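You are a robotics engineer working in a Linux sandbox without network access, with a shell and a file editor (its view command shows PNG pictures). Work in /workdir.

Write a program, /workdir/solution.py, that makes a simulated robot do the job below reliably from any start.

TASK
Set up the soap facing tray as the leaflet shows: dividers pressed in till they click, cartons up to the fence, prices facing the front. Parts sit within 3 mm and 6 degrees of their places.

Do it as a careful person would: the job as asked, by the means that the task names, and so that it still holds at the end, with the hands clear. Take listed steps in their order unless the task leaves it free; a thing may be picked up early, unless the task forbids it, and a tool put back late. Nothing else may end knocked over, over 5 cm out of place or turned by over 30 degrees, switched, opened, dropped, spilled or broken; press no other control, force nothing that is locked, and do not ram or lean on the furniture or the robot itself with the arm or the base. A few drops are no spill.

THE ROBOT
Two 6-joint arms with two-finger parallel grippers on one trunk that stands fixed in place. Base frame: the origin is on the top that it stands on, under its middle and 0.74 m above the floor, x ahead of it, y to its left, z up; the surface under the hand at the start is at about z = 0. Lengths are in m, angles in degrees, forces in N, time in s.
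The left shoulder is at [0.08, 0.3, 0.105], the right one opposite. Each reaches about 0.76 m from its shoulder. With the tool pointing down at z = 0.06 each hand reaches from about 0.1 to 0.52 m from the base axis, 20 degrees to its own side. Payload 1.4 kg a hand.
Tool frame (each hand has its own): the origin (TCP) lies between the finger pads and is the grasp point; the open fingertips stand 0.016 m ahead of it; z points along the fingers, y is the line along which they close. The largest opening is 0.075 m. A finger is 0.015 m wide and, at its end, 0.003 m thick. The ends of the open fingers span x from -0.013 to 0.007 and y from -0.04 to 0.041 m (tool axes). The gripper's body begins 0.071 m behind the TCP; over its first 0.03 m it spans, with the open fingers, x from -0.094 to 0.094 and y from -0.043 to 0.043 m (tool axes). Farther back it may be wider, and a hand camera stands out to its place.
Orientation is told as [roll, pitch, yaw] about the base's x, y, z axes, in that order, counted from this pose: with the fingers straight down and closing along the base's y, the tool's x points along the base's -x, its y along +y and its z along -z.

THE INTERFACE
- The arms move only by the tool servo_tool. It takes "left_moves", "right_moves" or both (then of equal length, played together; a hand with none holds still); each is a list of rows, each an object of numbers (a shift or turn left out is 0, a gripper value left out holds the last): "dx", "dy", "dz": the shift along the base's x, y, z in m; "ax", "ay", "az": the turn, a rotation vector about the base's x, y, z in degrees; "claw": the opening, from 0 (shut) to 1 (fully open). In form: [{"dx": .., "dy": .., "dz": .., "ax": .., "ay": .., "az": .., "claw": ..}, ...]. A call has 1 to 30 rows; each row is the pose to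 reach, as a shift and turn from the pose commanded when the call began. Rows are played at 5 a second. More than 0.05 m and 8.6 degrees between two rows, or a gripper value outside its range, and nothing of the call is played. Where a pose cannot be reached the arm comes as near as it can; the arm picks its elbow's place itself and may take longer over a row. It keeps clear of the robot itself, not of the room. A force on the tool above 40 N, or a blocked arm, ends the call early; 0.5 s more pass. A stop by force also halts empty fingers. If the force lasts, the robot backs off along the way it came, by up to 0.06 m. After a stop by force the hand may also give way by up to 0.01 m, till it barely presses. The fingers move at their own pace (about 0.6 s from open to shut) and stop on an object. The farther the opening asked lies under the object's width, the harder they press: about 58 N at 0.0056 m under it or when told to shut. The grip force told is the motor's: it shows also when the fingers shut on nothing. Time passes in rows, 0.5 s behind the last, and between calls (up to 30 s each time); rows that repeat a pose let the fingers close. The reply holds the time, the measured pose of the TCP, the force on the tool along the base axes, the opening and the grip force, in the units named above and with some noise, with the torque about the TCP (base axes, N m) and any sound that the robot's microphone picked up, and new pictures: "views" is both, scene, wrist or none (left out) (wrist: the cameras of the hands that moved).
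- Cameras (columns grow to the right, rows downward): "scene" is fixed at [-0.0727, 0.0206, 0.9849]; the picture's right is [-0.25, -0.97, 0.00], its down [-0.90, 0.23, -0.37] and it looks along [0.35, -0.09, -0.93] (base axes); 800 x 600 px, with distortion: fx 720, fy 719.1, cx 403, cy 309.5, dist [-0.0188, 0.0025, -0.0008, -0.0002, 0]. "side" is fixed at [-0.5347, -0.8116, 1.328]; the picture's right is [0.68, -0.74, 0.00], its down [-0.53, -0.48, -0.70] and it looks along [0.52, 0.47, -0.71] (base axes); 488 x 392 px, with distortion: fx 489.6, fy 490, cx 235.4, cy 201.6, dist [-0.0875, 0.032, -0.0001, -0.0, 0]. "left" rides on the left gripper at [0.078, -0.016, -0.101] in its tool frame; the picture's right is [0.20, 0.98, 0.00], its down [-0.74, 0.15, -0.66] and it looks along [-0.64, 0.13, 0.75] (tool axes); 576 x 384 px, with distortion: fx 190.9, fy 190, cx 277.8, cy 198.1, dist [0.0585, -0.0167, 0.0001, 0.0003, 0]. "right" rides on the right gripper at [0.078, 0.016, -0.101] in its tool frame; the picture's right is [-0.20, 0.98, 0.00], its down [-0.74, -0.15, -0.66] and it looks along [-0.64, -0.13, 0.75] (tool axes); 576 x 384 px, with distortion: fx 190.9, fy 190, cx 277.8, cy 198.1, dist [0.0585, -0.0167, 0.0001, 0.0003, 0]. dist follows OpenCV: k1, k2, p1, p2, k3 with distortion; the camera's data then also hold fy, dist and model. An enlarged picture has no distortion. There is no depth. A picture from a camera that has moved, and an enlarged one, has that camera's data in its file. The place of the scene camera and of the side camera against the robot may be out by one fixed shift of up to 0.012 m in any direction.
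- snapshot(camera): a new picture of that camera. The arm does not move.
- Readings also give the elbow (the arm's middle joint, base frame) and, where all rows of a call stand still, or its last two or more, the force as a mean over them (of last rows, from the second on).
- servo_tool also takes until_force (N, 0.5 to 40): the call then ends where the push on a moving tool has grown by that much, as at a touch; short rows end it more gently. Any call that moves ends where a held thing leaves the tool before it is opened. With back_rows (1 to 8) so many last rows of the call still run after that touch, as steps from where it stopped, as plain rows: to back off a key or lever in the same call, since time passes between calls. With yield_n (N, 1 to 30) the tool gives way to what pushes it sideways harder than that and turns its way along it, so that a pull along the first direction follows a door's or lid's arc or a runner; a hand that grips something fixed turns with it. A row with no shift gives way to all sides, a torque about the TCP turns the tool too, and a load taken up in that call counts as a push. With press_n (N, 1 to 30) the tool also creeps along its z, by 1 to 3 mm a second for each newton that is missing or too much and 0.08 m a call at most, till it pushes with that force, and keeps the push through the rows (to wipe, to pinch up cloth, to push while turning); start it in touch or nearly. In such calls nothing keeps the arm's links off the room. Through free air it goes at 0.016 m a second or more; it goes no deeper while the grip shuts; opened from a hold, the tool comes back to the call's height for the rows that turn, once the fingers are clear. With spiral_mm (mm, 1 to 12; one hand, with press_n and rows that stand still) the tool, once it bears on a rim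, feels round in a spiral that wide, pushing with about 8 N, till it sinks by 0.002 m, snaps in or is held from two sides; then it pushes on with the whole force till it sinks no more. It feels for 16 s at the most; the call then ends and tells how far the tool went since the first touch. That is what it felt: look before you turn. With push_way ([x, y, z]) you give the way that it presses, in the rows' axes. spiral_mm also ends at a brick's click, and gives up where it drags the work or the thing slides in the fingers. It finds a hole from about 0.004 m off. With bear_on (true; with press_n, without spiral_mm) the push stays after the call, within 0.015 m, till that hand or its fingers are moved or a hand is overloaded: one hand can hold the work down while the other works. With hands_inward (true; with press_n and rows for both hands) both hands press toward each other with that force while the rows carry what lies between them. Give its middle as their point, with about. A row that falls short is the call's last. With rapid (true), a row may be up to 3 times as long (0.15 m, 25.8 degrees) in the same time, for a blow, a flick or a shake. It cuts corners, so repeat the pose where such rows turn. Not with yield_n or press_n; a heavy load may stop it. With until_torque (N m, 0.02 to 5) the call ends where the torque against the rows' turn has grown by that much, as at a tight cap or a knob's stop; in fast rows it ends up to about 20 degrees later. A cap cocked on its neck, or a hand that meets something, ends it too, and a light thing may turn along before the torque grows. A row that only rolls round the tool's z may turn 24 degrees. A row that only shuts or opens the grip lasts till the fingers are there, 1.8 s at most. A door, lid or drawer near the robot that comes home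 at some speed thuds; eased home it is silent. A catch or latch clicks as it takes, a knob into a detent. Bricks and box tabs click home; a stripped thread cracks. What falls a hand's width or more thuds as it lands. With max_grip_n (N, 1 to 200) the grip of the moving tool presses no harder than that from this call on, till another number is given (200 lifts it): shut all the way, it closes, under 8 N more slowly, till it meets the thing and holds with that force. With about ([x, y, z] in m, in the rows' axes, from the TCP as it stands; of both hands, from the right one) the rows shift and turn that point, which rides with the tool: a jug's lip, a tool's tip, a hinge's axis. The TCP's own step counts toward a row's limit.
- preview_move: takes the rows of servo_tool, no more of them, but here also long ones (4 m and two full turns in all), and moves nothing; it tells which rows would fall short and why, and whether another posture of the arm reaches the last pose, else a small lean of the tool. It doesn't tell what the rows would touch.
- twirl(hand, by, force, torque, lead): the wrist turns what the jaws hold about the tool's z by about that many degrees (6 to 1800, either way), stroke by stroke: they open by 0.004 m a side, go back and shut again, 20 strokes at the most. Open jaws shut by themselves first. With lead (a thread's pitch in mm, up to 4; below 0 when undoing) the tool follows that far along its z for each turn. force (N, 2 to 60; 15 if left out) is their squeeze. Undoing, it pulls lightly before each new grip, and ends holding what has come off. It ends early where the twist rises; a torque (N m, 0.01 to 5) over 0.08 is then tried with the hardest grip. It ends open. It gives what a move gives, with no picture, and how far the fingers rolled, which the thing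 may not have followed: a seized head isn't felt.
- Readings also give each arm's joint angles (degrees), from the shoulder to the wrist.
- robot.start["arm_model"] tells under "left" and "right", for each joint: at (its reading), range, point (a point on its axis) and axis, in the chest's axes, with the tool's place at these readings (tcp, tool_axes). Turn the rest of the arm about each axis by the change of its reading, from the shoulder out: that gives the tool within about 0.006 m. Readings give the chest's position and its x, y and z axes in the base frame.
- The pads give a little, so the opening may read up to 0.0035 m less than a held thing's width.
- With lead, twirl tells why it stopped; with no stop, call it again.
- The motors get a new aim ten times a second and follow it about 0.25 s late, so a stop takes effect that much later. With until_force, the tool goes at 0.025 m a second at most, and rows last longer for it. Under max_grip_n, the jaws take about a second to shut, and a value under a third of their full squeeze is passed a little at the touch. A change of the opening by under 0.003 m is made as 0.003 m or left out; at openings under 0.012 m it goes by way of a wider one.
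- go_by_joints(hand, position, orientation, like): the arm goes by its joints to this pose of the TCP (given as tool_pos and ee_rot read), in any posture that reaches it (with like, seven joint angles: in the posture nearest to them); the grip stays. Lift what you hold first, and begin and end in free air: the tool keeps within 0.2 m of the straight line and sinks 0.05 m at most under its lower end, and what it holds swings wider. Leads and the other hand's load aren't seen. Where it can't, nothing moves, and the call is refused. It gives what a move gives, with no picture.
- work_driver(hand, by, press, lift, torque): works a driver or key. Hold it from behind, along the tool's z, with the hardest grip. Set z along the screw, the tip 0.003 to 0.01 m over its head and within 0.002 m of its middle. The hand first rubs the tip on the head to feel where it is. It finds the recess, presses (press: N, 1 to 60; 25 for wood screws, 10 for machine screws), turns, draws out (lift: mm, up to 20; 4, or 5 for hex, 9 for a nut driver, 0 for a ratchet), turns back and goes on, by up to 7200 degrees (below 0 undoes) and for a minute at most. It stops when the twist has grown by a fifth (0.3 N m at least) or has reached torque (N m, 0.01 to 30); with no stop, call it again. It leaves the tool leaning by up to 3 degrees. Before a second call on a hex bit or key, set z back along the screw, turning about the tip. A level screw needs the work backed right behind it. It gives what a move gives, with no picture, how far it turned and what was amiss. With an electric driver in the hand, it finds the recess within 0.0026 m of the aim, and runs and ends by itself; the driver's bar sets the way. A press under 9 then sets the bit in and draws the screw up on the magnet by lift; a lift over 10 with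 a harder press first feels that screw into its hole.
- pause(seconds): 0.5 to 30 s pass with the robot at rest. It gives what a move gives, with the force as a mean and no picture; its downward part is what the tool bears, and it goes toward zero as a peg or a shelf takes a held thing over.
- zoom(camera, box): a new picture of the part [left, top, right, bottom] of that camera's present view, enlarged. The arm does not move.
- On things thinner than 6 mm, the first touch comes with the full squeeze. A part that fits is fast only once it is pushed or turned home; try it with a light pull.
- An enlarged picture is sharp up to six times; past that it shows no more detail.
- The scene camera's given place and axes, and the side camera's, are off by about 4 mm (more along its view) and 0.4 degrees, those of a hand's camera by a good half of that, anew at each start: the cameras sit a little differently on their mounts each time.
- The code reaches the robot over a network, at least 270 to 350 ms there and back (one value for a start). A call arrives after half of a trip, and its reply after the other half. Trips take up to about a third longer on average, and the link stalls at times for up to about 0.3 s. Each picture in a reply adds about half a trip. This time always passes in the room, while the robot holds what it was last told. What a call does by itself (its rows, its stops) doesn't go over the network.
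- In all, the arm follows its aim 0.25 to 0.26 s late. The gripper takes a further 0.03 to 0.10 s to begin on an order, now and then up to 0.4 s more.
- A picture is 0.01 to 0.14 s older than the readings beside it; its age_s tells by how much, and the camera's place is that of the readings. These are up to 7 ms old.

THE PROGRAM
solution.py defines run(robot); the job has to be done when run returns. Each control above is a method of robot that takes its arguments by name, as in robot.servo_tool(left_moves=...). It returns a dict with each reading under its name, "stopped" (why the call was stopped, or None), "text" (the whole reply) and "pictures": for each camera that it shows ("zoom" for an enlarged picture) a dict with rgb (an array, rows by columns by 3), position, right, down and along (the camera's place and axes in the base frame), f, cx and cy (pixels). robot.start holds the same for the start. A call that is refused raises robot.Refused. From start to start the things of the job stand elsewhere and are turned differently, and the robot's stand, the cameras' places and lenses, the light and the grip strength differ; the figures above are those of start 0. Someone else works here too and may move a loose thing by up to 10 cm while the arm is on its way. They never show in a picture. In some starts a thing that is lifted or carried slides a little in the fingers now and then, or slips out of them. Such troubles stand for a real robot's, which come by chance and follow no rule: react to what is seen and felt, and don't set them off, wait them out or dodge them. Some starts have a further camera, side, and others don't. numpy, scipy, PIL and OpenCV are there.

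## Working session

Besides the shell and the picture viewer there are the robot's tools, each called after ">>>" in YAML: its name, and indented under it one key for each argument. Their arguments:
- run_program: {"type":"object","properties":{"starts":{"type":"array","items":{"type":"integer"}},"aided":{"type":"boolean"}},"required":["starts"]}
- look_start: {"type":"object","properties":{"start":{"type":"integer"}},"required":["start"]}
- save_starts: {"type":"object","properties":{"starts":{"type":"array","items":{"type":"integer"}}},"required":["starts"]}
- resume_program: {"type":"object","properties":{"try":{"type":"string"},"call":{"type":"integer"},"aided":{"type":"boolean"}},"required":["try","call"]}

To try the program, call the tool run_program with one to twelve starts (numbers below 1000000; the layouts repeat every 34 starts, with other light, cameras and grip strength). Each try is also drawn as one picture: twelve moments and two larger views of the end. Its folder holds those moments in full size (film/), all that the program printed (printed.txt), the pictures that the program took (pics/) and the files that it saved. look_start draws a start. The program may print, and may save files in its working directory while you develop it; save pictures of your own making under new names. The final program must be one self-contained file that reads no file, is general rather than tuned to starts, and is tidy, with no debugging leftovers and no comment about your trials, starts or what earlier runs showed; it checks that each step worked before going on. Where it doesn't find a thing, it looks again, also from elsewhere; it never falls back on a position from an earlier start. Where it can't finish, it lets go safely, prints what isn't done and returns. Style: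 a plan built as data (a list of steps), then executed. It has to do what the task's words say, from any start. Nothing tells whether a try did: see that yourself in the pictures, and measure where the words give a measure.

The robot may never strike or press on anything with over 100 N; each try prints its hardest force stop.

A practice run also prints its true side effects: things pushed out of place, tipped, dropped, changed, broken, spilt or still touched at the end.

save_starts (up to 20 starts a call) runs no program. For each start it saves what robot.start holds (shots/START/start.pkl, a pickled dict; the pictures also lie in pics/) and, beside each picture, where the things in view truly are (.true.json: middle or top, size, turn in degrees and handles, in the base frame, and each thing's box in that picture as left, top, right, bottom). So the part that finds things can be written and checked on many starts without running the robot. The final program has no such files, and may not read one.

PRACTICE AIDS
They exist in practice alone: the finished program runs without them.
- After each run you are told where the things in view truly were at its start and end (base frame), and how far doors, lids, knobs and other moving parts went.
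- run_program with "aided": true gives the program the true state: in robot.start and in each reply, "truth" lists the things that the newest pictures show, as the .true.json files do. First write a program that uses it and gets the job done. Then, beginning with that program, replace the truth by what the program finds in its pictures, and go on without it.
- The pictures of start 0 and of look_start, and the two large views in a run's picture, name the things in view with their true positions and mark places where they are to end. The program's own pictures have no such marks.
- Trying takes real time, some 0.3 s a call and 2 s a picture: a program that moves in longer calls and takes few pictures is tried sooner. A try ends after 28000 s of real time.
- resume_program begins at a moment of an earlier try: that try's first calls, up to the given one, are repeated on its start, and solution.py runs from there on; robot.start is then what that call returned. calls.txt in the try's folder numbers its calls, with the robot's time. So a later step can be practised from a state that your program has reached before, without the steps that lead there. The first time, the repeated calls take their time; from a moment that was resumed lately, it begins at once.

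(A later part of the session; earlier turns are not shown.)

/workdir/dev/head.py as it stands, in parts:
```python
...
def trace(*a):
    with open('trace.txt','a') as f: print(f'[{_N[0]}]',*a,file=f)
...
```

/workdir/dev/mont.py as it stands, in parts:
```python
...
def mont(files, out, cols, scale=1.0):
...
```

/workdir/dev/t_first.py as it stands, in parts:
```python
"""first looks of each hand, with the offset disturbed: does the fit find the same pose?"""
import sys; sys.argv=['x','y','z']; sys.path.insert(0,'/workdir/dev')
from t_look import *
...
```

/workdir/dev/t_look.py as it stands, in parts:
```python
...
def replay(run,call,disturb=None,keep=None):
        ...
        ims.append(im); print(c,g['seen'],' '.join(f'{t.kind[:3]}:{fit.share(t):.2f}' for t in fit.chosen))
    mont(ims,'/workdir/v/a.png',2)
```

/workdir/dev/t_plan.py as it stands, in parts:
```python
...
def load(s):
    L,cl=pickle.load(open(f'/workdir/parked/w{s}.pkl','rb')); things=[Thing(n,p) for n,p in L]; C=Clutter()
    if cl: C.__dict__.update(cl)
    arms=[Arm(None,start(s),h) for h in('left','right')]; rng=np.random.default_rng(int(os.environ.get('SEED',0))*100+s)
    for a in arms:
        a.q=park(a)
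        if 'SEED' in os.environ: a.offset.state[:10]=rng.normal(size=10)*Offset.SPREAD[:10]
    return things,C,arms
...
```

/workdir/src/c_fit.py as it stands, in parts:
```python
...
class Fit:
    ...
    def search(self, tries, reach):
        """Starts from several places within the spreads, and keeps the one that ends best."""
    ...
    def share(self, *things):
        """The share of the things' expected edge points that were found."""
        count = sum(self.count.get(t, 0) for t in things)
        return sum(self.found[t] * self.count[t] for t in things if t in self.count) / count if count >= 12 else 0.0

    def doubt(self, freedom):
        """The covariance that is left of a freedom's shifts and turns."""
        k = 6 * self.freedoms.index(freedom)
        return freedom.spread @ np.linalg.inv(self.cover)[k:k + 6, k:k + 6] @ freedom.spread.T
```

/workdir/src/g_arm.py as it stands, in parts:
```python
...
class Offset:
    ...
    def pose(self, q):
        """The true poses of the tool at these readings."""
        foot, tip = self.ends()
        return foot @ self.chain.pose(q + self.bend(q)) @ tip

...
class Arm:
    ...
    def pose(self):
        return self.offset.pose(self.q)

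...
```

```bash
cd /workdir && sed -n "/===== ('fence'/,/===== ('pink/p" runs/028_start50/trace.txt | grep -vE "trim|seated|slip\?|review" | sed -n '18,110p' | cut -c1-250 | sed 's/look \(.\) OK.*fen:\([0-9./]*\).* hand/look \1 fen \2 hand/'; grep -B12 -A3 "not clicked" runs/028_start50/trace.txt | cut -c1-200
```

```text
[310] SLID
[310] look r FAILED sle:0.06/175 div:0.21/70 sle:0.03/104 div:0.05/118 tra:0.21/560 fen:0.55/71 hand [ 1.8  3.2  3.6  0.9 -0.6 -0. ] grip [ 0.4  0.9  0.9  0.2 -0.4  0.4]  true [ 23.4 -45.9 109. ] tilt 1 est-true [-29.1  -1.    3.8]
[310] TROUBLE the right camera does not show the fence and the tray as expected
[313]    inspect tray 0.83 0.2 [-0.  -0.   0.1] 
[313] ===== ('fence', (0, -49.4, 27.5)) 3 517
[313] route 2.8 fence [ 0.322 -0.444  0.24 ] [('right', [[0.0, -1.0, 0.0], [-0.35, 0.0, -0.94], [0.06, 0.0, 0.01]])] last  
[315] look r FAILED sle:0.18/208 div:0.30/85 sle:0.13/130 div:0.28/149 tra:0.24/807 fen:0.58/90 hand [ 2.8 -7.1  2.8 -0.9 -0.5  0. ] grip [ 1.2  0.9  1.1  0.4 -0.9  0.5]  true [ 22.4 -45.8 109. ] tilt 0 est-true [-14.8  -1.    9.1]
[316] SLID
[316] look r FAILED sle:0.15/160 div:0.32/65 sle:0.14/100 div:0.35/107 tra:0.28/642 fen:0.59/74 hand [ 2.6 -6.9  2.6 -0.9 -0.6  0. ] grip [ 1.5  0.9  0.9  0.2 -0.5  0.6]  true [ 22.4 -45.8 109. ] tilt 0 est-true [-17.9  -1.1   1.1]
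[316] TROUBLE the right camera does not show the fence and the tray as expected
[319]    inspect tray 0.84 0.2 [ 0.  -0.  -0.2] 
[319] ===== ('fence', (0, -49.4, 27.5)) 4 531
[319] route 2.9 fence [ 0.323 -0.444  0.24 ] [('right', [[0.0, -1.0, 0.0], [-0.35, 0.0, -0.94], [0.06, 0.0, 0.01]])] [0.488 0.052 0.023]  
[321] look r fen 0.69/72 hand [ -0.5 -11.8   5.8   0.2   0.5  -0.2] grip [ 1.   1.   1.1  0.3 -0.8  0.4]  true [ 44.5 125.5 124. ] tilt 6 est-true [ 1.4 -2.7  7.1]
[323] descent (0, 0.024) [ -3.8  -2.9  -4.7 -12.1  17.4  -1.2] [-2.3 -2.4 -2.2]
[324] SLID
[324] look r fen 0.47/86 hand [ 2.2  1.7  3.4 -0.1 -0.6  0.1] grip [ 2.   0.9  0.9  0.3 -0.3  0.7]  true [ 35.2 116.8  36. ] tilt 2 est-true [ 0.7 -0.7  4.8]
[325] along 0.99 0.93 [-1.3 -0.7 -0.  -0.  -0.9 13.2] 0.6 [-0.6  0.9 -0.   0.   0.  -4. ]
[330] SLID
[330] look r fen 0.34/86 hand [-0.7  1.6  0.5 -0.1  0.1  0.2] grip [ 1.   0.8  0.8  0.4 -0.3  0.3]  true [ 32.3 119.9  45. ] tilt 1 est-true [ 0.7 -0.8  2. ]
[331] along 0.97 0.91 [-2.6  0.2  0.  -0.  -0.3  8.2] 0.6 [-0.5  0.8 -0.   0.  -0.  -2.3]
[343] dropped 0 0.57 [ -0.6  -0.7   6.5 -29.1  33.4  -0.8] [-6.9 -4.  -1.8]
[345] down [-0.1  0.1  0.8 -0.   1.1  1.5] [-4.1 -2.3  1.8]
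[349] look r fen 0.92/123 hand [ 0.1  1.4  1.3  0.1 -0.2  0.1] part [ 0.8  1.   0.  -0.1 -0.4  0.3]  true [ 33.2 117.9  23. ] tilt 0 est-true [-0.6  0.2 -0.5]
[354] ===== ('fence', (0, -49.4, 27.5)) 5 581
[354] route 1.0 fence [0.487 0.055 0.022] [('left', [[0.0, 1.0, 0.0], [0.34, 0.0, -0.94], [-0.02, 0.0, 0.02]])] last  
[357] look l fen 0.94/140 hand [ 1.   0.5  0.1 -0.1 -0.3  0. ] part [ 0.6 -0.1 -0.   0.   0.4  0.1]  true [ 33.3 117.9  23. ] tilt 0 est-true [-0.5  0.8 -0.5]
[359] look l fen 0.89/150 hand [-0.9  0.2  0.2 -0.1  0.  -0.1] part [ 0.1  0.3 -0.1  0.1 -0.  -0.2]  true [ 33.3 117.9  23. ] tilt 0 est-true [-0.8  0.9 -0.6]
[369] at grasp [-1.7  1.  -3.2  3.9 -7.6 -7.6]
[370] closed 0.0029 0.004
[374] look l fen 0.92/107 hand [ 0.4  0.2  0.   0.1 -0.1  0.1] grip [ 0.2 -0.1  0.3  0.4 -0.   0.3]  true [  0.2 -49.  119. ] tilt 1 est-true [0.3 0.7 0.1]
[376] descent (0, 0.024) [ 0.7  0.2  1.4  0.4  0.  -1.5] [0.4 0.  1.8]
[377] look l fen 0.87/107 hand [-1.2  0.2  0.1  0.1 -0.  -0.2] grip [-0.   0.  -0.   0.4  0.3  0.2]  true [  0.2 -50.   53. ] tilt 0 est-true [-0.3  0.5  0.1]
[378] along 0.98 0.67 [-1.7 -0.3 -0.  -0.  -0.5  6.4] 0.83 [-0.1  0.1  0.  -0.  -0.   0.7]
[381] look l fen 0.83/109 hand [-0.7  0.7 -0.1  0.1  0.  -0. ] grip [0.  0.1 0.  0.4 0.1 0.2]  true [  2.3 -48.1  51. ] tilt 1 est-true [-1.3  0.3 -0.4]
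[382] along 0.95 0.66 [-0.4 -0.6 -0.  -0.  -0.4  5.7] 0.83 [-0.2  0.1  0.  -0.  -0.   1. ]
[385] dropped 0 0.46 [ 0.8 -1.  16.2 12.4 19.7 -3.6] [-4.3  4.1  2.6]
[388] down [ 1.4  0.9  7.7  7.8 -6.7  7.4] [-3.2  2.2  6.2]
[388] TROUBLE the fence sticks in its guides
[393] ===== ('fence', (0, -49.4, 27.5)) 6 635
[393] route 1.3 fence [0.29  0.433 0.242] [('left', [[-0.01, 1.0, 0.0], [0.35, 0.01, -0.94], [-0.01, -0.0, 0.02]])] last  
[395] look l fen 0.84/97 hand [ 0.5  0.1  0.6 -0.1 -0.1  0.2] grip [ 0.4 -0.1  0.7 -0.  -1.3 -0.2]  true [  1.2 -50.1 114. ] tilt 4 est-true [-2.6  0.7 -0.3]
[397] descent (0, 0.024) [ 0.1 -0.2 -0.4 -3.   0.2  1.8] [0.7 0.9 1.8]
[398] look l fen 0.75/98 hand [-0.9  0.4 -0.1  0.   0.  -0.1] grip [ 0.2  0.   0.4 -0.1 -0.9 -0.2]  true [  2.2 -50.1  52. ] tilt 3 est-true [-2.5  0.5 -1. ]
[399] along 0.96 0.66 [ 0.  -0.7 -0.   0.  -0.3  5.6] 0.83 [-0.1  0.1  0.  -0.   0.   0.5]
[404] look l fen 0.69/98 hand [-1.5 -0.7  0.1 -0.1  0.1 -0.2] grip [ 0.2  0.   0.4 -0.1 -0.9 -0.2]  true [  3.2 -50.1  52. ] tilt 4 est-true [-2.6  0.9 -0.9]
[405] along 0.96 0.65 [ 0.1 -0.9 -0.   0.  -0.2  4. ] 0.83 [-0.   0.1 -0.  -0.   0.   0.1]
[407] dropped 1 0.45 [ 0.1 -0.9 11.5 23.6 32.7 -3.3] [-3.2  2.   0.6]
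[409] down [ 1.2 -1.9  7.4 -7.3  7.3  2.4] [-4.5  3.   4.9]
[409] TROUBLE the fence sticks in its guides
[414] ===== ('fence', (0, -49.4, 27.5)) 7 669
[414] route 2.5 fence [0.29  0.433 0.24 ] [('left', [[0.0, 1.0, 0.0], [0.33, -0.0, -0.94], [-0.01, -0.0, 0.02]])] last  
[416] look l fen 0.86/97 hand [ 0.9  0.9  0.2 -0.1 -0.1  0.3] grip [ 0.4 -0.1  0.7  0.  -1.2 -0.1]  true [  1.2 -49.1 114. ] tilt 3 est-true [-2.4  1.  -0.3]
[418] descent (0, 0.024) [ 0.7 -0.4  1.5 -3.4 -1.   2.4] [ 0.9 -0.1  1.9]
[419] look l fen 0.75/98 hand [-1.2  0.5 -0.2  0.  -0.  -0.2] grip [ 0.2 -0.   0.4 -0.  -0.9 -0.2]  true [  2.2 -50.1  54. ] tilt 3 est-true [-2.2  1.  -0.9]
[420] along 0.96 0.66 [-0.4 -1.  -0.   0.  -0.3  5.2] 0.82 [-0.   0.1 -0.  -0.   0.   1.1]
[425] look l fen 0.66/97 hand [-1.8 -0.9 -0.2 -0.1  0.1 -0.2] grip [ 0.2  0.1  0.3 -0.1 -1.  -0.3]  true [  5.2 -49.2  51. ] tilt 4 est-true [-3.2  0.6 -0.9]
[426] along 0.94 0.66 [ 0.4 -0.7 -0.  -0.  -0.2  2.6] 0.82 [-0.1  0.1 -0.  -0.  -0.   1.1]
[432] dropped 2 0.51 [ 1.1 -1.2 11.  17.7 30.   3.6] [-3.6  1.5  0.4]
[434] down [  0.2  -3.    7.3 -11.2  -2.   -0.4] [-3.   1.3  4.7]
[434] TROUBLE the fence sticks in its guides
[439] ===== ('fence', (0, -49.4, 27.5)) 8 709
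[439] route 3.7 fence [0.289 0.434 0.241] [('left', [[0.0, 1.0, 0.0], [0.33, -0.0, -0.94], [-0.01, -0.0, 0.02]])] last  
[441] look l fen 0.85/97 hand [ 1.2  0.6  0.4 -0.1 -0.2  0.3] grip [ 0.4 -0.1  0.7  0.  -1.2 -0.1]  true [  4.3 -47.2 117. ] tilt 4 est-true [-2.2  1.6 -0.9]
[443] descent (0, 0.024) [ 1.6  0.5  0.5 -4.6 -1.9  3.6] [-0.7 -0.7  0.7]
[444] look l fen 0.73/98 hand [-1.8 -1.1  0.  -0.  -0.  -0.4] grip [ 0.2  0.   0.3 -0.  -0.8 -0.2]  true [  3.2 -50.1  53. ] tilt 3 est-true [-2.6  0.9 -0.7]
[445] along 0.98 0.67 [ 0.4 -0.6 -0.   0.  -0.2  5.2] 0.83 [-0.   0.1  0.  -0.   0.   0.5]
[449] look l fen 0.74/98 hand [-0.3  0.5 -0.2  0.  -0.   0. ] grip [ 0.1  0.   0.3 -0.1 -0.8 -0.2]  true [  2.2 -49.1  51. ] tilt 4 est-true [-2.2  0.6 -0.4]
[450] along 0.94 0.67 [-0.4 -0.8 -0.   0.  -0.3  5.7] 0.84 [-0.   0.1 -0.  -0.   0.   0.6]
[453] dropped 3 0.56 [-0.5  1.5 10.9 15.8 12.7 -0.8] [-2.5  0.5  1.2]
[455] down [-0.2  1.8  6.6 -1.3 -0.8  1.6] [-2.7  1.8  5.8]
[455] TROUBLE the fence sticks in its guides
[460] ===== ('fence', (0, -49.4, 27.5)) 9 745
[460] route 4.1 fence [0.289 0.433 0.241] [('left', [[0.0, 1.0, 0.0], [0.33, -0.0, -0.94], [-0.01, -0.0, 0.02]])] [0.486 0.053 0.022]  
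[462] look l fen 0.99/83 hand [ 0.8  0.2 -1.2 -0.1  0.  -0. ] grip [ 0.3 -0.1  0.6  0.  -1.  -0.1]  true [ 37.4 121.7 130. ] tilt 14 est-true [-1.8  2.2 -3.1]
[464] descent (0, 0.024) [ 1.2  1.5  0.6 -1.3 -0.6  4.2] [ 4.1 -1.1  1.5]
[465] look l fen 0.78/99 hand [-1.5  0.   1.2 -0.1  0.1 -0.2] grip [ 0.3 -0.1  0.6  0.  -0.9 -0.1]  true [ 36.3 117.8  50. ] tilt 3 est-true [-3.5  1.6 -1.6]
[466] along 1.0 0.86 [-0.3 -1.2 -0.1  0.  -0.5  5.8] 0.86 [-0.6  1.3 -0.   0.   0.  -1.1]
[471] look l fen 0.78/100 hand [-0.3  1.5 -0.1  0.   0.1  0.1] grip [ 0.3 -0.1  0.6  0.  -0.7 -0.1]  true [ 38.3 118.7  48. ] tilt 3 est-true [-4.2  0.9 -1.9]
[472] along 1.0 0.84 [-0.2 -1.1 -0.1  0.  -0.7  7.3] 0.86 [-0.6  1.3 -0.   0.   0.  -2.5]
[477] dropped 4 0.43 [-0.7 -0.8  4.6  3.1 46.1 -0.2] [ 2.5 -1.9 -1.2]
[478] down [-0.5 -1.   2.   5.5 50.8 -0. ] [-2.1  1.5  2.5]
[480] TROUBLE the left arm cannot keep a straight line there
[486] ===== ('fence', (0, -49.4, 27.5)) 10 779
[486] route 1.7 fence [0.487 0.052 0.023] [('left', [[0.0, 1.0, 0.0], [0.34, 0.0, -0.94], [-0.06, 0.0, 0.02]])] last  
[489] look l fen 0.83/134 hand [ 0.2  0.1  0.5  0.1 -0.5  0. ] part [-0.3  0.1  0.  -0.  -0.2 -0.5]  true [ 41.2 116.6  23. ] tilt 0 est-true [-5.8  1.4 -0.3]
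[491] look l fen 0.63/117 hand [-0.3 -0.1 -1.5  0.   0.2 -0. ] part [-0.7 -2.1  0.1  0.5  2.6 -0. ]  true [ 41.2 116.6  23. ] tilt 0 est-true [-3.7  0.6 -0.2]
[497] at grasp [-0.2 -0.   1.5 -2.1  1.2  0.5]
[498] closed 0.0031 0.004
[502] look l fen 0.85/83 hand [-1.2  0.   0.1 -0.  -0.2 -0. ] grip [-2.1 -0.4  0.6 -0.2 -0.7 -0.1]  true [  2.1 -52.1 115. ] tilt 1 est-true [-0.4  0.3  2.7]
[504] descent (0, 0.024) [ 0.4 -0.7 -0.5  0.7  4.4  0.2] [-0.2 -0.5  1.9]
[505] look l fen 0.66/70 hand [-1.4 -0.1  0.  -0.  -0.3 -0.2] grip [-1.3 -0.4  0.3  0.1 -0.1  0.1]  true [  2.2 -50.1  48. ] tilt 1 est-true [-2.  -0.2  2.3]
[506] along 0.96 0.76 [ 0.  -0.2 -0.  -0.  -0.3  4.4] 0.83 [-0.1  0.1 -0.  -0.  -0.  -0. ]
[149]    trim False 1.26 [0.   0.   0.   0.35 0.   0.15] [ 19.57  14.74 100.34  56.61  94.65  19.87]
[149]    trim True 1.5 [0.   0.   0.   0.32 0.   0.16] [ 19.57  14.74 100.34  56.61  94.65  19.87]
[150]    trim True 0.31 [ 0.    0.    0.    0.   -0.09 -0.37] [ 19.61  14.83 100.27  56.95  94.76  20.22]
[151] dropped 0 0.31 [-0.3  0.2  4.9 12.8 40.5  3.8] [-3.   1.7 -0.6]
[152] down [ 0.1  0.3  1.9 14.3 49.3  5.7] [-3.2  1.6  2.9]
[153] press 16 [0. 0. 0.] [-4.2  0.4 18. ] [-0.09 -0.74  0.  ] [367.5 188.1  48.4]
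[154] press 19 [-0.06 -0.52  0.  ] [-6.   1.8 20.1] [-0.16 -0.78 -0.  ] [368.2 188.   48.3]
[155] press 21 [-0.17 -0.8   0.  ] [-5.2  2.5 22.3] [-0.18 -0.77 -0.  ] [368.7 188.1  48.2]
[156] press 23 [-0.3 -0.8  0. ] [-6.   3.6 23.5] [-0.15 -0.85 -0.  ] [368.7 187.5  47.8]
[157] press 25 [-0.4 -0.8  0. ] [-6.8  2.  24.7] [-0.06 -1.07 -0.  ] [368.7 187.9  46.3]
[158] press 27 [-0.44 -0.8   0.  ] [-4.1  1.5 27. ] [-0.05 -0.81 -0.  ] [368.4 187.8  45.3]
[162] RESULT divider False [0. 0. 0. 0. 0. 0.]
[162] TROUBLE the divider has not clicked
[166]    seated tray 0.88 0.2 [-0.   0.  -0.2] 
[166]    seated divider 0.73 0.2 [-0.2  0.4 -4.5]  true [-105.     2.8   34. ] tilt 0 est-true [-0.5  0.4 -1. ]
[166] ===== ('divider', (-105, 3.4, 33)) 2 295
```

```bash
cd /workdir && export OMP_NUM_THREADS=1 && grep -E "^\[(377|381|395|398|404|416|419|425|444|465)\]    slip" runs/028_start50/trace.txt; cat > /tmp/t3.py <<'E'
import sys; sys.argv=['x','y','z']; sys.path.insert(0,'/workdir/dev')
from t_look import *
ims=[]
for call in (377,381,395,398,404,419,425,444):
  for unsure in (False,True):
    def disturb(J,arm,t): arm.unsure=unsure
    J,arm,target,g=replay('028_start50',call,disturb); fit=g['fit']; P=arm.pose@arm.grip
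    T=pickle.load(open(f'/workdir/runs/028_start50/cases/{call}.truth','rb')); T=T.get('things',T) if isinstance(T,dict) else T
    t=[x for x in T if 'fence' in x['name']][0]
    print(call,unsure,f'{fit.share(arm.load):.2f}',np.round(fit.freedoms[-2].change*([1e3]*3+[57.3]*3),1),'sd',np.round(np.sqrt(np.diag(fit.doubt(fit.freedoms[-2])))*([1e3]*3+[57.3]*3),1),'pitch,roll',np.round(P[2,:2]*57.3,1),'true tilt',t['tilt'])
    if call==404:
        e=fit.edges[0]; im=cv2.resize(g['view'].rgb[...,::-1],None,fx=1.2,fy=1.2)
        for u,n in zip(e.uv,fit.near): cv2.circle(im,tuple(np.rint(u*1.2).astype(int).tolist()),1,(0,255,0) if n>.2 else (0,0,255),-1)
        ims.append(im)
mont(ims,'/workdir/v/a.png',2); print(t)
E
python /tmp/t3.py
```

```text
[377]    slip? 0.87 [0.83] [ 0.  -0.1 -0.  -0.1 -0.3 -0.1]
[381]    slip? 0.83 [0.85] [ 0.1 -0.1 -0.2 -0.2 -0.2 -0.1]
[395]    slip? 0.84 [0.94] [ 1.4  0.  -0.8 -0.2 -3.2 -0.7]
[398]    slip? 0.75 [0.78] [ 0.3 -0.  -0.2 -0.  -1.1 -0.2]
[404]    slip? 0.69 [0.74] [ 0.4  0.1  0.   0.  -1.4 -0.2]
[416]    slip? 0.86 [0.93] [ 0.7  0.3 -1.2  0.  -1.7 -0.3]
[419]    slip? 0.75 [0.83] [ 0.5 -0.   0.3 -0.  -1.5 -0.3]
[425]    slip? 0.66 [0.73] [ 0.4 -0.   0.2 -0.  -1.4 -0.3]
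[444]    slip? 0.73 [0.84] [ 0.5 -0.1  0.7 -0.  -1.7 -0.3]
[465]    slip? 0.78 [0.83] [ 0.4  0.1 -1.1 -0.  -0.9 -0.2]
377 False 0.87 [-0.   0.  -0.   0.4  0.3  0.2] sd [1.1 0.2 0.8 0.3 0.7 0.2] pitch,roll [-0.5 -0.1] true tilt 0
377 True 0.88 [0.  0.  0.2 0.2 1.1 0.1] sd [3.7 0.3 2.  0.3 1.1 0.2] pitch,roll [-1.3  0. ] true tilt 0
381 False 0.84 [0.  0.1 0.1 0.4 0.  0.2] sd [1.1 0.2 0.8 0.3 0.7 0.2] pitch,roll [ 0.1 -0.2] true tilt 1
381 True 0.81 [0.  0.1 0.3 0.2 0.5 0.1] sd [3.8 0.3 2.  0.3 1.1 0.2] pitch,roll [-0.4 -0. ] true tilt 1
395 False 0.84 [ 0.4 -0.1  0.7 -0.  -1.3 -0.2] sd [1.1 0.2 0.8 0.4 0.8 0.2] pitch,roll [ 0.9 -0.3] true tilt 4
395 True 0.93 [ 0.7  0.1  2.3  0.1 -3.3  0.3] sd [3.9 0.3 1.9 0.3 1.3 0.3] pitch,roll [ 2.8 -0.2] true tilt 4
398 False 0.74 [ 0.2  0.   0.4 -0.1 -0.9 -0.2] sd [1.1 0.2 0.8 0.4 0.8 0.2] pitch,roll [-0.3 -0.1] true tilt 3
398 True 0.81 [ 0.3  0.1  1.1  0.  -2.4  0.1] sd [3.8 0.3 2.  0.3 1.3 0.3] pitch,roll [ 1.3 -0. ] true tilt 3
404 False 0.68 [ 0.2 -0.   0.4 -0.1 -0.9 -0.2] sd [1.1 0.2 0.8 0.4 0.8 0.2] pitch,roll [-0.1 -0. ] true tilt 4
404 True 0.78 [ 0.1  0.1  0.7  0.  -2.9  0.1] sd [3.8 0.3 2.  0.3 1.3 0.3] pitch,roll [2. 0.] true tilt 4
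419 False 0.75 [ 0.2 -0.   0.4 -0.  -0.9 -0.2] sd [1.1 0.2 0.8 0.4 0.8 0.2] pitch,roll [-0.2  0. ] true tilt 3
419 True 0.84 [ 0.3  0.1  1.1  0.  -2.5  0.1] sd [3.8 0.3 2.  0.3 1.3 0.3] pitch,roll [1.4 0.1] true tilt 3
425 False 0.66 [ 0.2  0.1  0.3 -0.1 -1.  -0.3] sd [1.1 0.2 0.8 0.4 0.8 0.2] pitch,roll [ 0.3 -0.4] true tilt 4
425 True 0.76 [ 0.1  0.1  0.5  0.  -3.   0.1] sd [3.8 0.3 2.  0.3 1.3 0.3] pitch,roll [ 2.2 -0.3] true tilt 4
444 False 0.73 [ 0.2  0.   0.3 -0.  -0.8 -0.2] sd [1.1 0.2 0.8 0.4 0.8 0.2] pitch,roll [-0.1  0.1] true tilt 3
444 True 0.81 [ 0.   0.1  0.6  0.  -2.8  0.1] sd [3.8 0.3 2.  0.3 1.3 0.3] pitch,roll [1.9 0.2] true tilt 3
{'name': 'front fence', 'centre': [0.315, 0.078, 0.053], 'size': [0.24, 0.004, 0.025], 'yaw': -88.0, 'tilt': 3, 'foot_top_z': [0.033, 0.072]}
```

View /workdir/v/a.png

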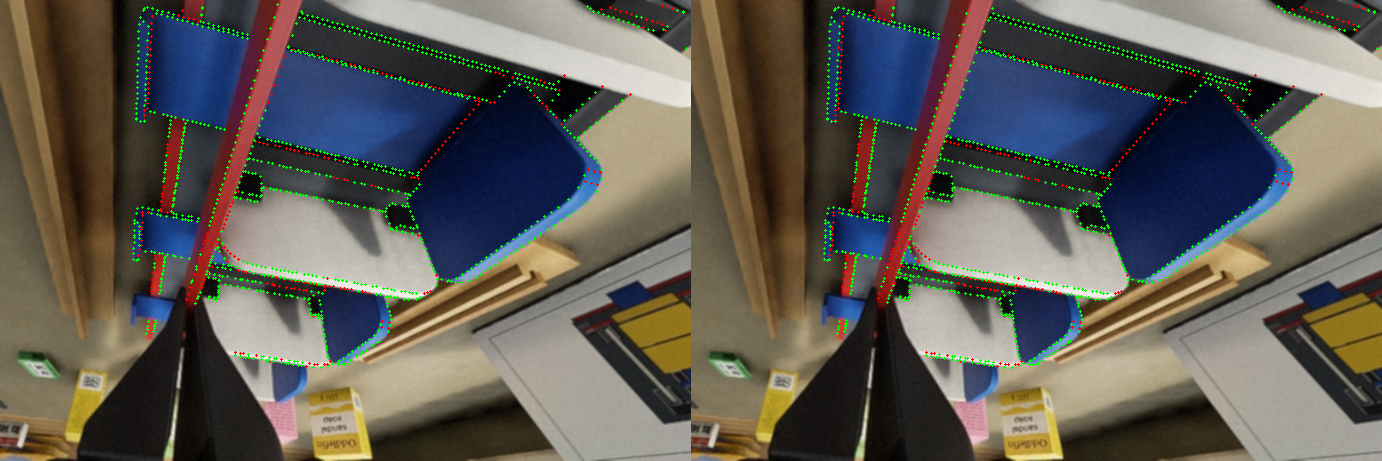

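```bash
cd /workdir && cat > /tmp/t4.py <<'E'
import re,glob,numpy as np,collections
C=collections.Counter(); ins={'divider':9.2,'fence':12.5,'ticket':10.8,'sled':2.5,'carton':3}
for d in sorted(glob.glob('/workdir/runs/0*_*')):
    n=d.split('/')[-1]
    if n<'018': continue
    try: L=[l for l in open(d+'/trace.txt') if re.search(r'\] (route|dropped|pushed|down|TROUBLE|RESULT)',l)]
    except: continue
    kind=None
    for i,l in enumerate(L):
        m=re.search(r'route [\d.]+ (?:\w+ )?(divider|fence|ticket|sled|carton)',l)
        if m: kind=m[1]
        m=re.search(r'dropped (\d+) ([\d.]+) \[(.*?)\]',l)
        if m and kind in('fence','ticket','divider'):
            v=np.array(m[3].split(),float); nxt=L[i+1:i+3]
            rim=v[2]>ins[kind]
            if 'pushed' in nxt[0]: out='relaxed, '+('in' if 'down' in nxt[1] else 'again')
            else: out='sticks' if len(nxt)>1 and 'sticks' in nxt[1] else 'in' if 'down' in nxt[0] else 'other'
            C[kind,'rim' if rim else 'free',out]+=1
            if kind=='fence' and (rim or out!='in') or out=='sticks': print(n,kind,l.strip()[:70],'|',nxt[0].strip()[:60],out)
for k in sorted(C): print(k,C[k])
E
python /tmp/t4.py; sed -n 130,260p src/g_arm.py
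```

```text
021_start2 ticket [642] dropped 1 0.33 [  0.8   0.2  10.4 -35.   16.7   5.5] [-3.3 -3.8  | [648] down [ 1.3  2.5  8.8  4.2 -7.9 -8.6] [-3.  -4.6  1.9] sticks
021_start2 ticket [669] dropped 0 0.48 [ 1.9 -0.4  9.7  2.2 -0.2  4.8] [-1.8 -2.1  1.3] | [671] down [ 1.8  1.1  9.6  8.9 -5.3  1.3] [-1.3 -1.1  5.7] sticks
021_start2 ticket [695] dropped 0 0.26 [  0.9   1.    9.3 -33.7  16.4   3.9] [-0.2 -1.5  | [698] down [ 1.6  1.6  9.6  3.8 -3.2 -7.9] [-1.7 -2.5  5.3] sticks
021_start2 ticket [716] dropped 0 0.38 [ -0.2  -0.3   9.7 -25.5  11.8   4. ] [-1.5 -0.3  | [720] down [ 1.   1.2  9.3 -3.3 -0.5 -0. ] [-4.4 -4.5  3.1] sticks
021_start2 ticket [760] dropped 1 0.47 [  0.5   0.9   8.7 -19.8  31.4   6. ] [-1.9 -1.7  | [763] down [ 0.7  1.9  8.9  5.   4.2 -3.7] [-1.5 -3.3  5.3] sticks
022_start9 fence [527] dropped 0 0.53 [ 3.   4.8 15.4 -1.4  9.6  4.2] [-3.7 -3.   1.1] | [530] pushed [ 3.9  4.9 12.5 -1.  15.7  2.2] [4.4 4.  0.9] relaxed, in
022_start9 fence [552] dropped 0 0.42 [ 0.3 -0.2 14.8 -9.2 16.3 -3.5] [-5.  -3.4  1.5] | [555] down [ 0.8 -0.9  6.3 -3.1 -3.5  0. ] [-2.  -1.2  4. ] sticks
022_start9 fence [575] dropped 0 0.3 [  1.1  -0.7  14.   21.4 -19.   -2.7] [-3.8 -2.7   | [578] down [ 1.4  1.8  7.4 15.  -4.9 -1.5] [-2.9 -2.1  4.6] sticks
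022_start9 fence [593] dropped 0 0.6 [  0.2  -0.9  14.9 -10.5  12.4   0.6] [-4.  -3.4   | [595] down [  0.3  -1.7   2.3 -30.4  27.7  -0.9] [-2.1 -2.4  in
023_start3 ticket [364] dropped 0 1.49 [-2.2  0.3 10.5 -1.3 30.3  3.9] [-3.5 -4.6  0.4] | [367] down [ 0.1  1.   9.6  4.9 -2.4 -1. ] [4.6 4.5 8.8] sticks
025_start13 fence [334] dropped 0 0.45 [ -0.2  -2.9  13.3 -12.1   9.1  -7.4] [-0.8  2.   | [336] down [ -0.6  -4.1   4.3 -11.1  25.1  -6.9] [-4.8  3.   sticks
027_start53 fence [485] dropped 0 0.12 [-0.2  0.8 12.9 17.6  7.9  1.1] [-1.1  1.4  1. ] | [487] down [ 0.1 -0.1  0.9 24.2 19.3 -3.9] [-1.7 -0.1  0.7] in
028_start44 fence [375] dropped 0 0.29 [ 0.7 -3.2 14.3 15.6 33.   0.1] [-2.8  1.6  1.4] | [377] down [-0.9 -3.6  2.7 25.  53.6 -1.4] [-1.2  1.5  2.9] in
028_start44 ticket [494] dropped 0 0.38 [ -0.2   0.7  10.  -12.   21.3   5.1] [0.1 0.  2. | [497] down [0.9 0.8 8.9 6.4 2.8 0.3] [-3.4 -2.3  4.3] sticks
028_start46 fence [338] dropped 0 0.57 [-0.2 -1.  14.2 17.7 -1.3 -2. ] [-3.   3.5  1.5] | [340] down [ 0.7 -0.2  1.3 33.6 11.2  0.2] [-2.9  2.1  1.2] in
028_start50 fence [385] dropped 0 0.46 [ 0.8 -1.  16.2 12.4 19.7 -3.6] [-4.3  4.1  2.6] | [388] down [ 1.4  0.9  7.7  7.8 -6.7  7.4] [-3.2  2.2  6.2] sticks
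028_start50 fence [407] dropped 1 0.45 [ 0.1 -0.9 11.5 23.6 32.7 -3.3] [-3.2  2.   0.6] | [409] down [ 1.2 -1.9  7.4 -7.3  7.3  2.4] [-4.5  3.   4.9] sticks
028_start50 fence [432] dropped 2 0.51 [ 1.1 -1.2 11.  17.7 30.   3.6] [-3.6  1.5  0.4] | [434] down [  0.2  -3.    7.3 -11.2  -2.   -0.4] [-3.   1.3  sticks
028_start50 fence [453] dropped 3 0.56 [-0.5  1.5 10.9 15.8 12.7 -0.8] [-2.5  0.5  1.2] | [455] down [-0.2  1.8  6.6 -1.3 -0.8  1.6] [-2.7  1.8  5.8] sticks
028_start50 fence [517] dropped 0 0.47 [ 0.3  0.1 13.8 10.4 29.8  2.4] [-1.6  1.6  3. ] | [519] down [-0.1  2.4  1.9 23.8 48.4  2.2] [-2.4  0.8  4.8] in
028_start51 ticket [585] dropped 3 0.14 [ -1.6   1.4   9.7 -12.5   9.    3.1] [ 0.3 -1.7  | [587] down [ 0.7  2.   9.3 14.7 -9.6 -2.7] [-3.2 -2.2  4. ] sticks
('divider', 'free', 'in') 94
('divider', 'rim', 'in') 14
('divider', 'rim', 'relaxed, again') 13
('divider', 'rim', 'relaxed, in') 1
('fence', 'free', 'in') 23
('fence', 'free', 'sticks') 3
('fence', 'rim', 'in') 5
('fence', 'rim', 'relaxed, in') 1
('fence', 'rim', 'sticks') 4
('ticket', 'free', 'in') 67
('ticket', 'free', 'sticks') 8
('ticket', 'rim', 'in') 5
('ticket', 'rim', 'relaxed, again') 52
        like[self.chain.used] = q / DEG
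        self.call("go_by_joints", hand=self.side, position=T[:3, 3].tolist(), orientation=angles.tolist(), like=like.tolist())
        self.aim, self.in_step, self.parked = q, True, False

    def play(self, aims, opening=None, **options):
        """Commands these postures, with further rows wherever one would be too long."""
        path = [self.aim]
        for q in np.clip(aims, self.chain.lo + 0.003, self.chain.hi - 0.003):
            d = gap(self.chain.pose(path[-1]), self.chain.pose(q))
            path += list(np.linspace(path[-1], q, 2 + int(max(norm(d[:3]) / 0.045, norm(d[3:]) / (7.6 * DEG))))[1:])
        for first in range(1, len(path), 30):
            origin, rows = self.chain.pose(self.aim), []
            for T in self.chain.pose(np.array(path[first:first + 30])):
                d = gap(origin, T)
                rows.append(dict(zip(("dx", "dy", "dz", "ax", "ay", "az"), np.r_[d[:3], d[3:] / DEG].tolist())))
                if opening is not None:
                    rows[-1]["claw"] = float(np.clip(opening / self.FULL, 0, 1))
            self.shut = self.shut if opening is None else opening == 0
            reply = self.call("servo_tool", **{f"{self.side}_moves": rows}, **options)
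            self.aim, self.parked = path[first:first + 30][-1], False
            if reply["stopped"] or "out of reach" in reply["text"]:
                self.aim, self.in_step = self.q, False
                raise Trouble(f"the {self.side} arm was stopped: {reply['stopped'] or 'the pose is out of its reach'}")

    def spaced(self, path, step):
        """Postures along a path, at most `step` apart at the tool and closer at both ends."""
        path = np.vstack([self.q, path])
        poses = self.chain.pose(path)
        steps = [gap(a, b) for a, b in zip(poses, poses[1:])]
        along = np.r_[0, np.cumsum([max(norm(d[:3]), 0.25 * norm(d[3:]), 1e-7) for d in steps])]
        count = int(along[-1] / step) + 1
        pace = np.minimum(np.minimum(np.arange(count + 2) + 1, count + 2 - np.arange(count + 2)), 2) if count > 1 else np.ones(1)
        marks = along[-1] * np.cumsum(pace) / pace.sum()
        return np.array([np.interp(marks, along, joint) for joint in path.T]).T

    def lead(self, way):
        """The lead of each joint for going up or down; one that is to stay is held in the middle of its play."""
        return np.where(way > 0, self.ahead, np.where(way < 0, self.behind, (self.ahead + self.behind) / 2))

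    def follow(self, path, step=0.03, free=True, opening=None):
        """Runs along a path of postures. In free air it also learns the leads."""
        began, stands, way, aims = self.q, self.q, np.zeros(6), []
        for q in self.spaced(path, step):
            due = np.abs(q - stands) > 0.04 * DEG
            way, stands = np.where(due, np.sign(q - stands), way), np.where(due, q, stands)
            aims.append(stands + self.lead(way))
        self.play(aims + aims[-1:], opening)
        if free and np.abs(stands - self.q).max() > 2.5 * DEG:
            self.in_step = False
        elif free:
            self.learn_leads(way, stands - self.q, norm(self.q - began))

    def learn_leads(self, way, short, distance):
        """A joint that ended short of its goal needs more lead that way; after a long move, the other lead shifts too."""
        surprise, shared = 0.6 * np.clip(short, -DEG, DEG) * np.abs(way), 0.6 * min(1.0, distance / 0.3)
        self.ahead = self.ahead + surprise * np.where(way > 0, 1, shared)
        self.behind = np.minimum(self.behind + surprise * np.where(way > 0, shared, 1), self.ahead - 0.1 * DEG)

    def line(self, T, step=0.008, free=True, opening=None):
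        """Takes the tool straight to a true pose."""
        here = self.pose
        d = gap(here, T)
        count = int(max(norm(d[:3]) / 0.01, norm(d[3:]) / (3 * DEG))) + 1
        path, margin = self.joints(np.array([moved(here, d * (k + 1) / count) for k in range(count)]))
        if margin.min() < -1.5 * DEG:
            raise Trouble(f"the {self.side} arm cannot keep a straight line there")
        self.follow(path, step, free, opening)

    def misses(self, T, keys, weights, drop=False):
        """How far points on the tool are from their places at pose T, and how each joint moves them.

        With `drop`, it is what will be left of that once the shoulder alone has done its best."""
        here, J = self.pose, self.chain.jacobian(self.q)
        miss = ((apply(T, keys) - apply(here, keys)) * weights).ravel()
        A = ((J[:3].T + cross(J[3:].T, (keys @ here[:3, :3].T)[:, None])).swapaxes(1, 2) * weights[..., None]).reshape(-1, 6)
        rest = np.eye(len(miss)) - drop * np.outer(unit(A[:, 1]), unit(A[:, 1]))
        return rest @ miss, rest @ A

    def trim(self, T, keys, weights, enough, most=6, drop=False, free=True):
        """Short steps, each by as few joints as will do, until the points are near enough. Gives the miss that is left.

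        Before a drop, only the joints that move finely are used. In touch, a joint that stays behind is sent farther."""
        lag = np.zeros(6)
        for count in range(most + 1):
            miss, A = self.misses(T, keys, weights, drop)
            plans = []
            for used in self.CHOICES[~self.CHOICES[:, 1:3].any(1)] if drop else self.CHOICES:
                B = A * used
                step = np.linalg.solve(B.T @ B + 3e-5 * np.eye(6), B.T @ miss)
                plans.append((norm(miss - B @ step) ** 2 + norm(B * self.SCATTER * (0.5 if drop else 1)) ** 2, len(plans), step))
            _, choice, step = min(plans)
            trace('   trim', drop, round(np.abs(miss).max() * 1000, 2), np.round(step / DEG, 2), np.round(self.q / DEG, 2))  #DBG
            if not choice or np.abs(miss).max() < enough or count == most:
                return np.abs(miss).max()
            goal, lag = self.q + step, lag * (lag * step > 0)
            self.follow([goal + lag], 0.004, free)
            lag = np.clip(lag + 0.6 * (goal - self.q), -DEG, DEG) * (step != 0) * (not free)

    def dropped(self, q, height):
        """The posture with the tool lower by the shoulder alone, which is the way that strays least from what is foreseen."""
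        return q - np.eye(6)[1] * height / self.chain.jacobian(q)[2, 1]

    def drop(self, height):
        self.follow([self.dropped(self.q, height)], 0.003, free=height < 0)

    def over(self, T, height):
        """The pose from which a drop by that height ends at pose T."""
        return self.offset.pose(self.dropped(self.joints(T)[0], -height))

    def push(self, force, torque=(0, 0, 0), rest=None):
        """Pushes straight down, with a torque about the tool's point, by commanding the joints on from where they rest."""
        goal = (self.aim if rest is None else rest) + self.chain.jacobian(self.q).T @ np.r_[-Z * force, torque] / self.STIFFNESS
        self.play([*np.linspace(self.aim, goal, 4)[1:], goal])

    def relax(self):
        """Takes the push off every joint."""
        for _ in range(3):
            goal = self.q + self.lead(np.zeros(6))
            far = np.abs(goal - self.aim).max() > 1.5 * DEG
            self.play(np.linspace(self.aim, goal, 2 + 2 * far)[1:])
            if not far:
                break

    def set_fingers(self, opening, **options):
        self.play([self.aim] * 2, opening, **options)
```

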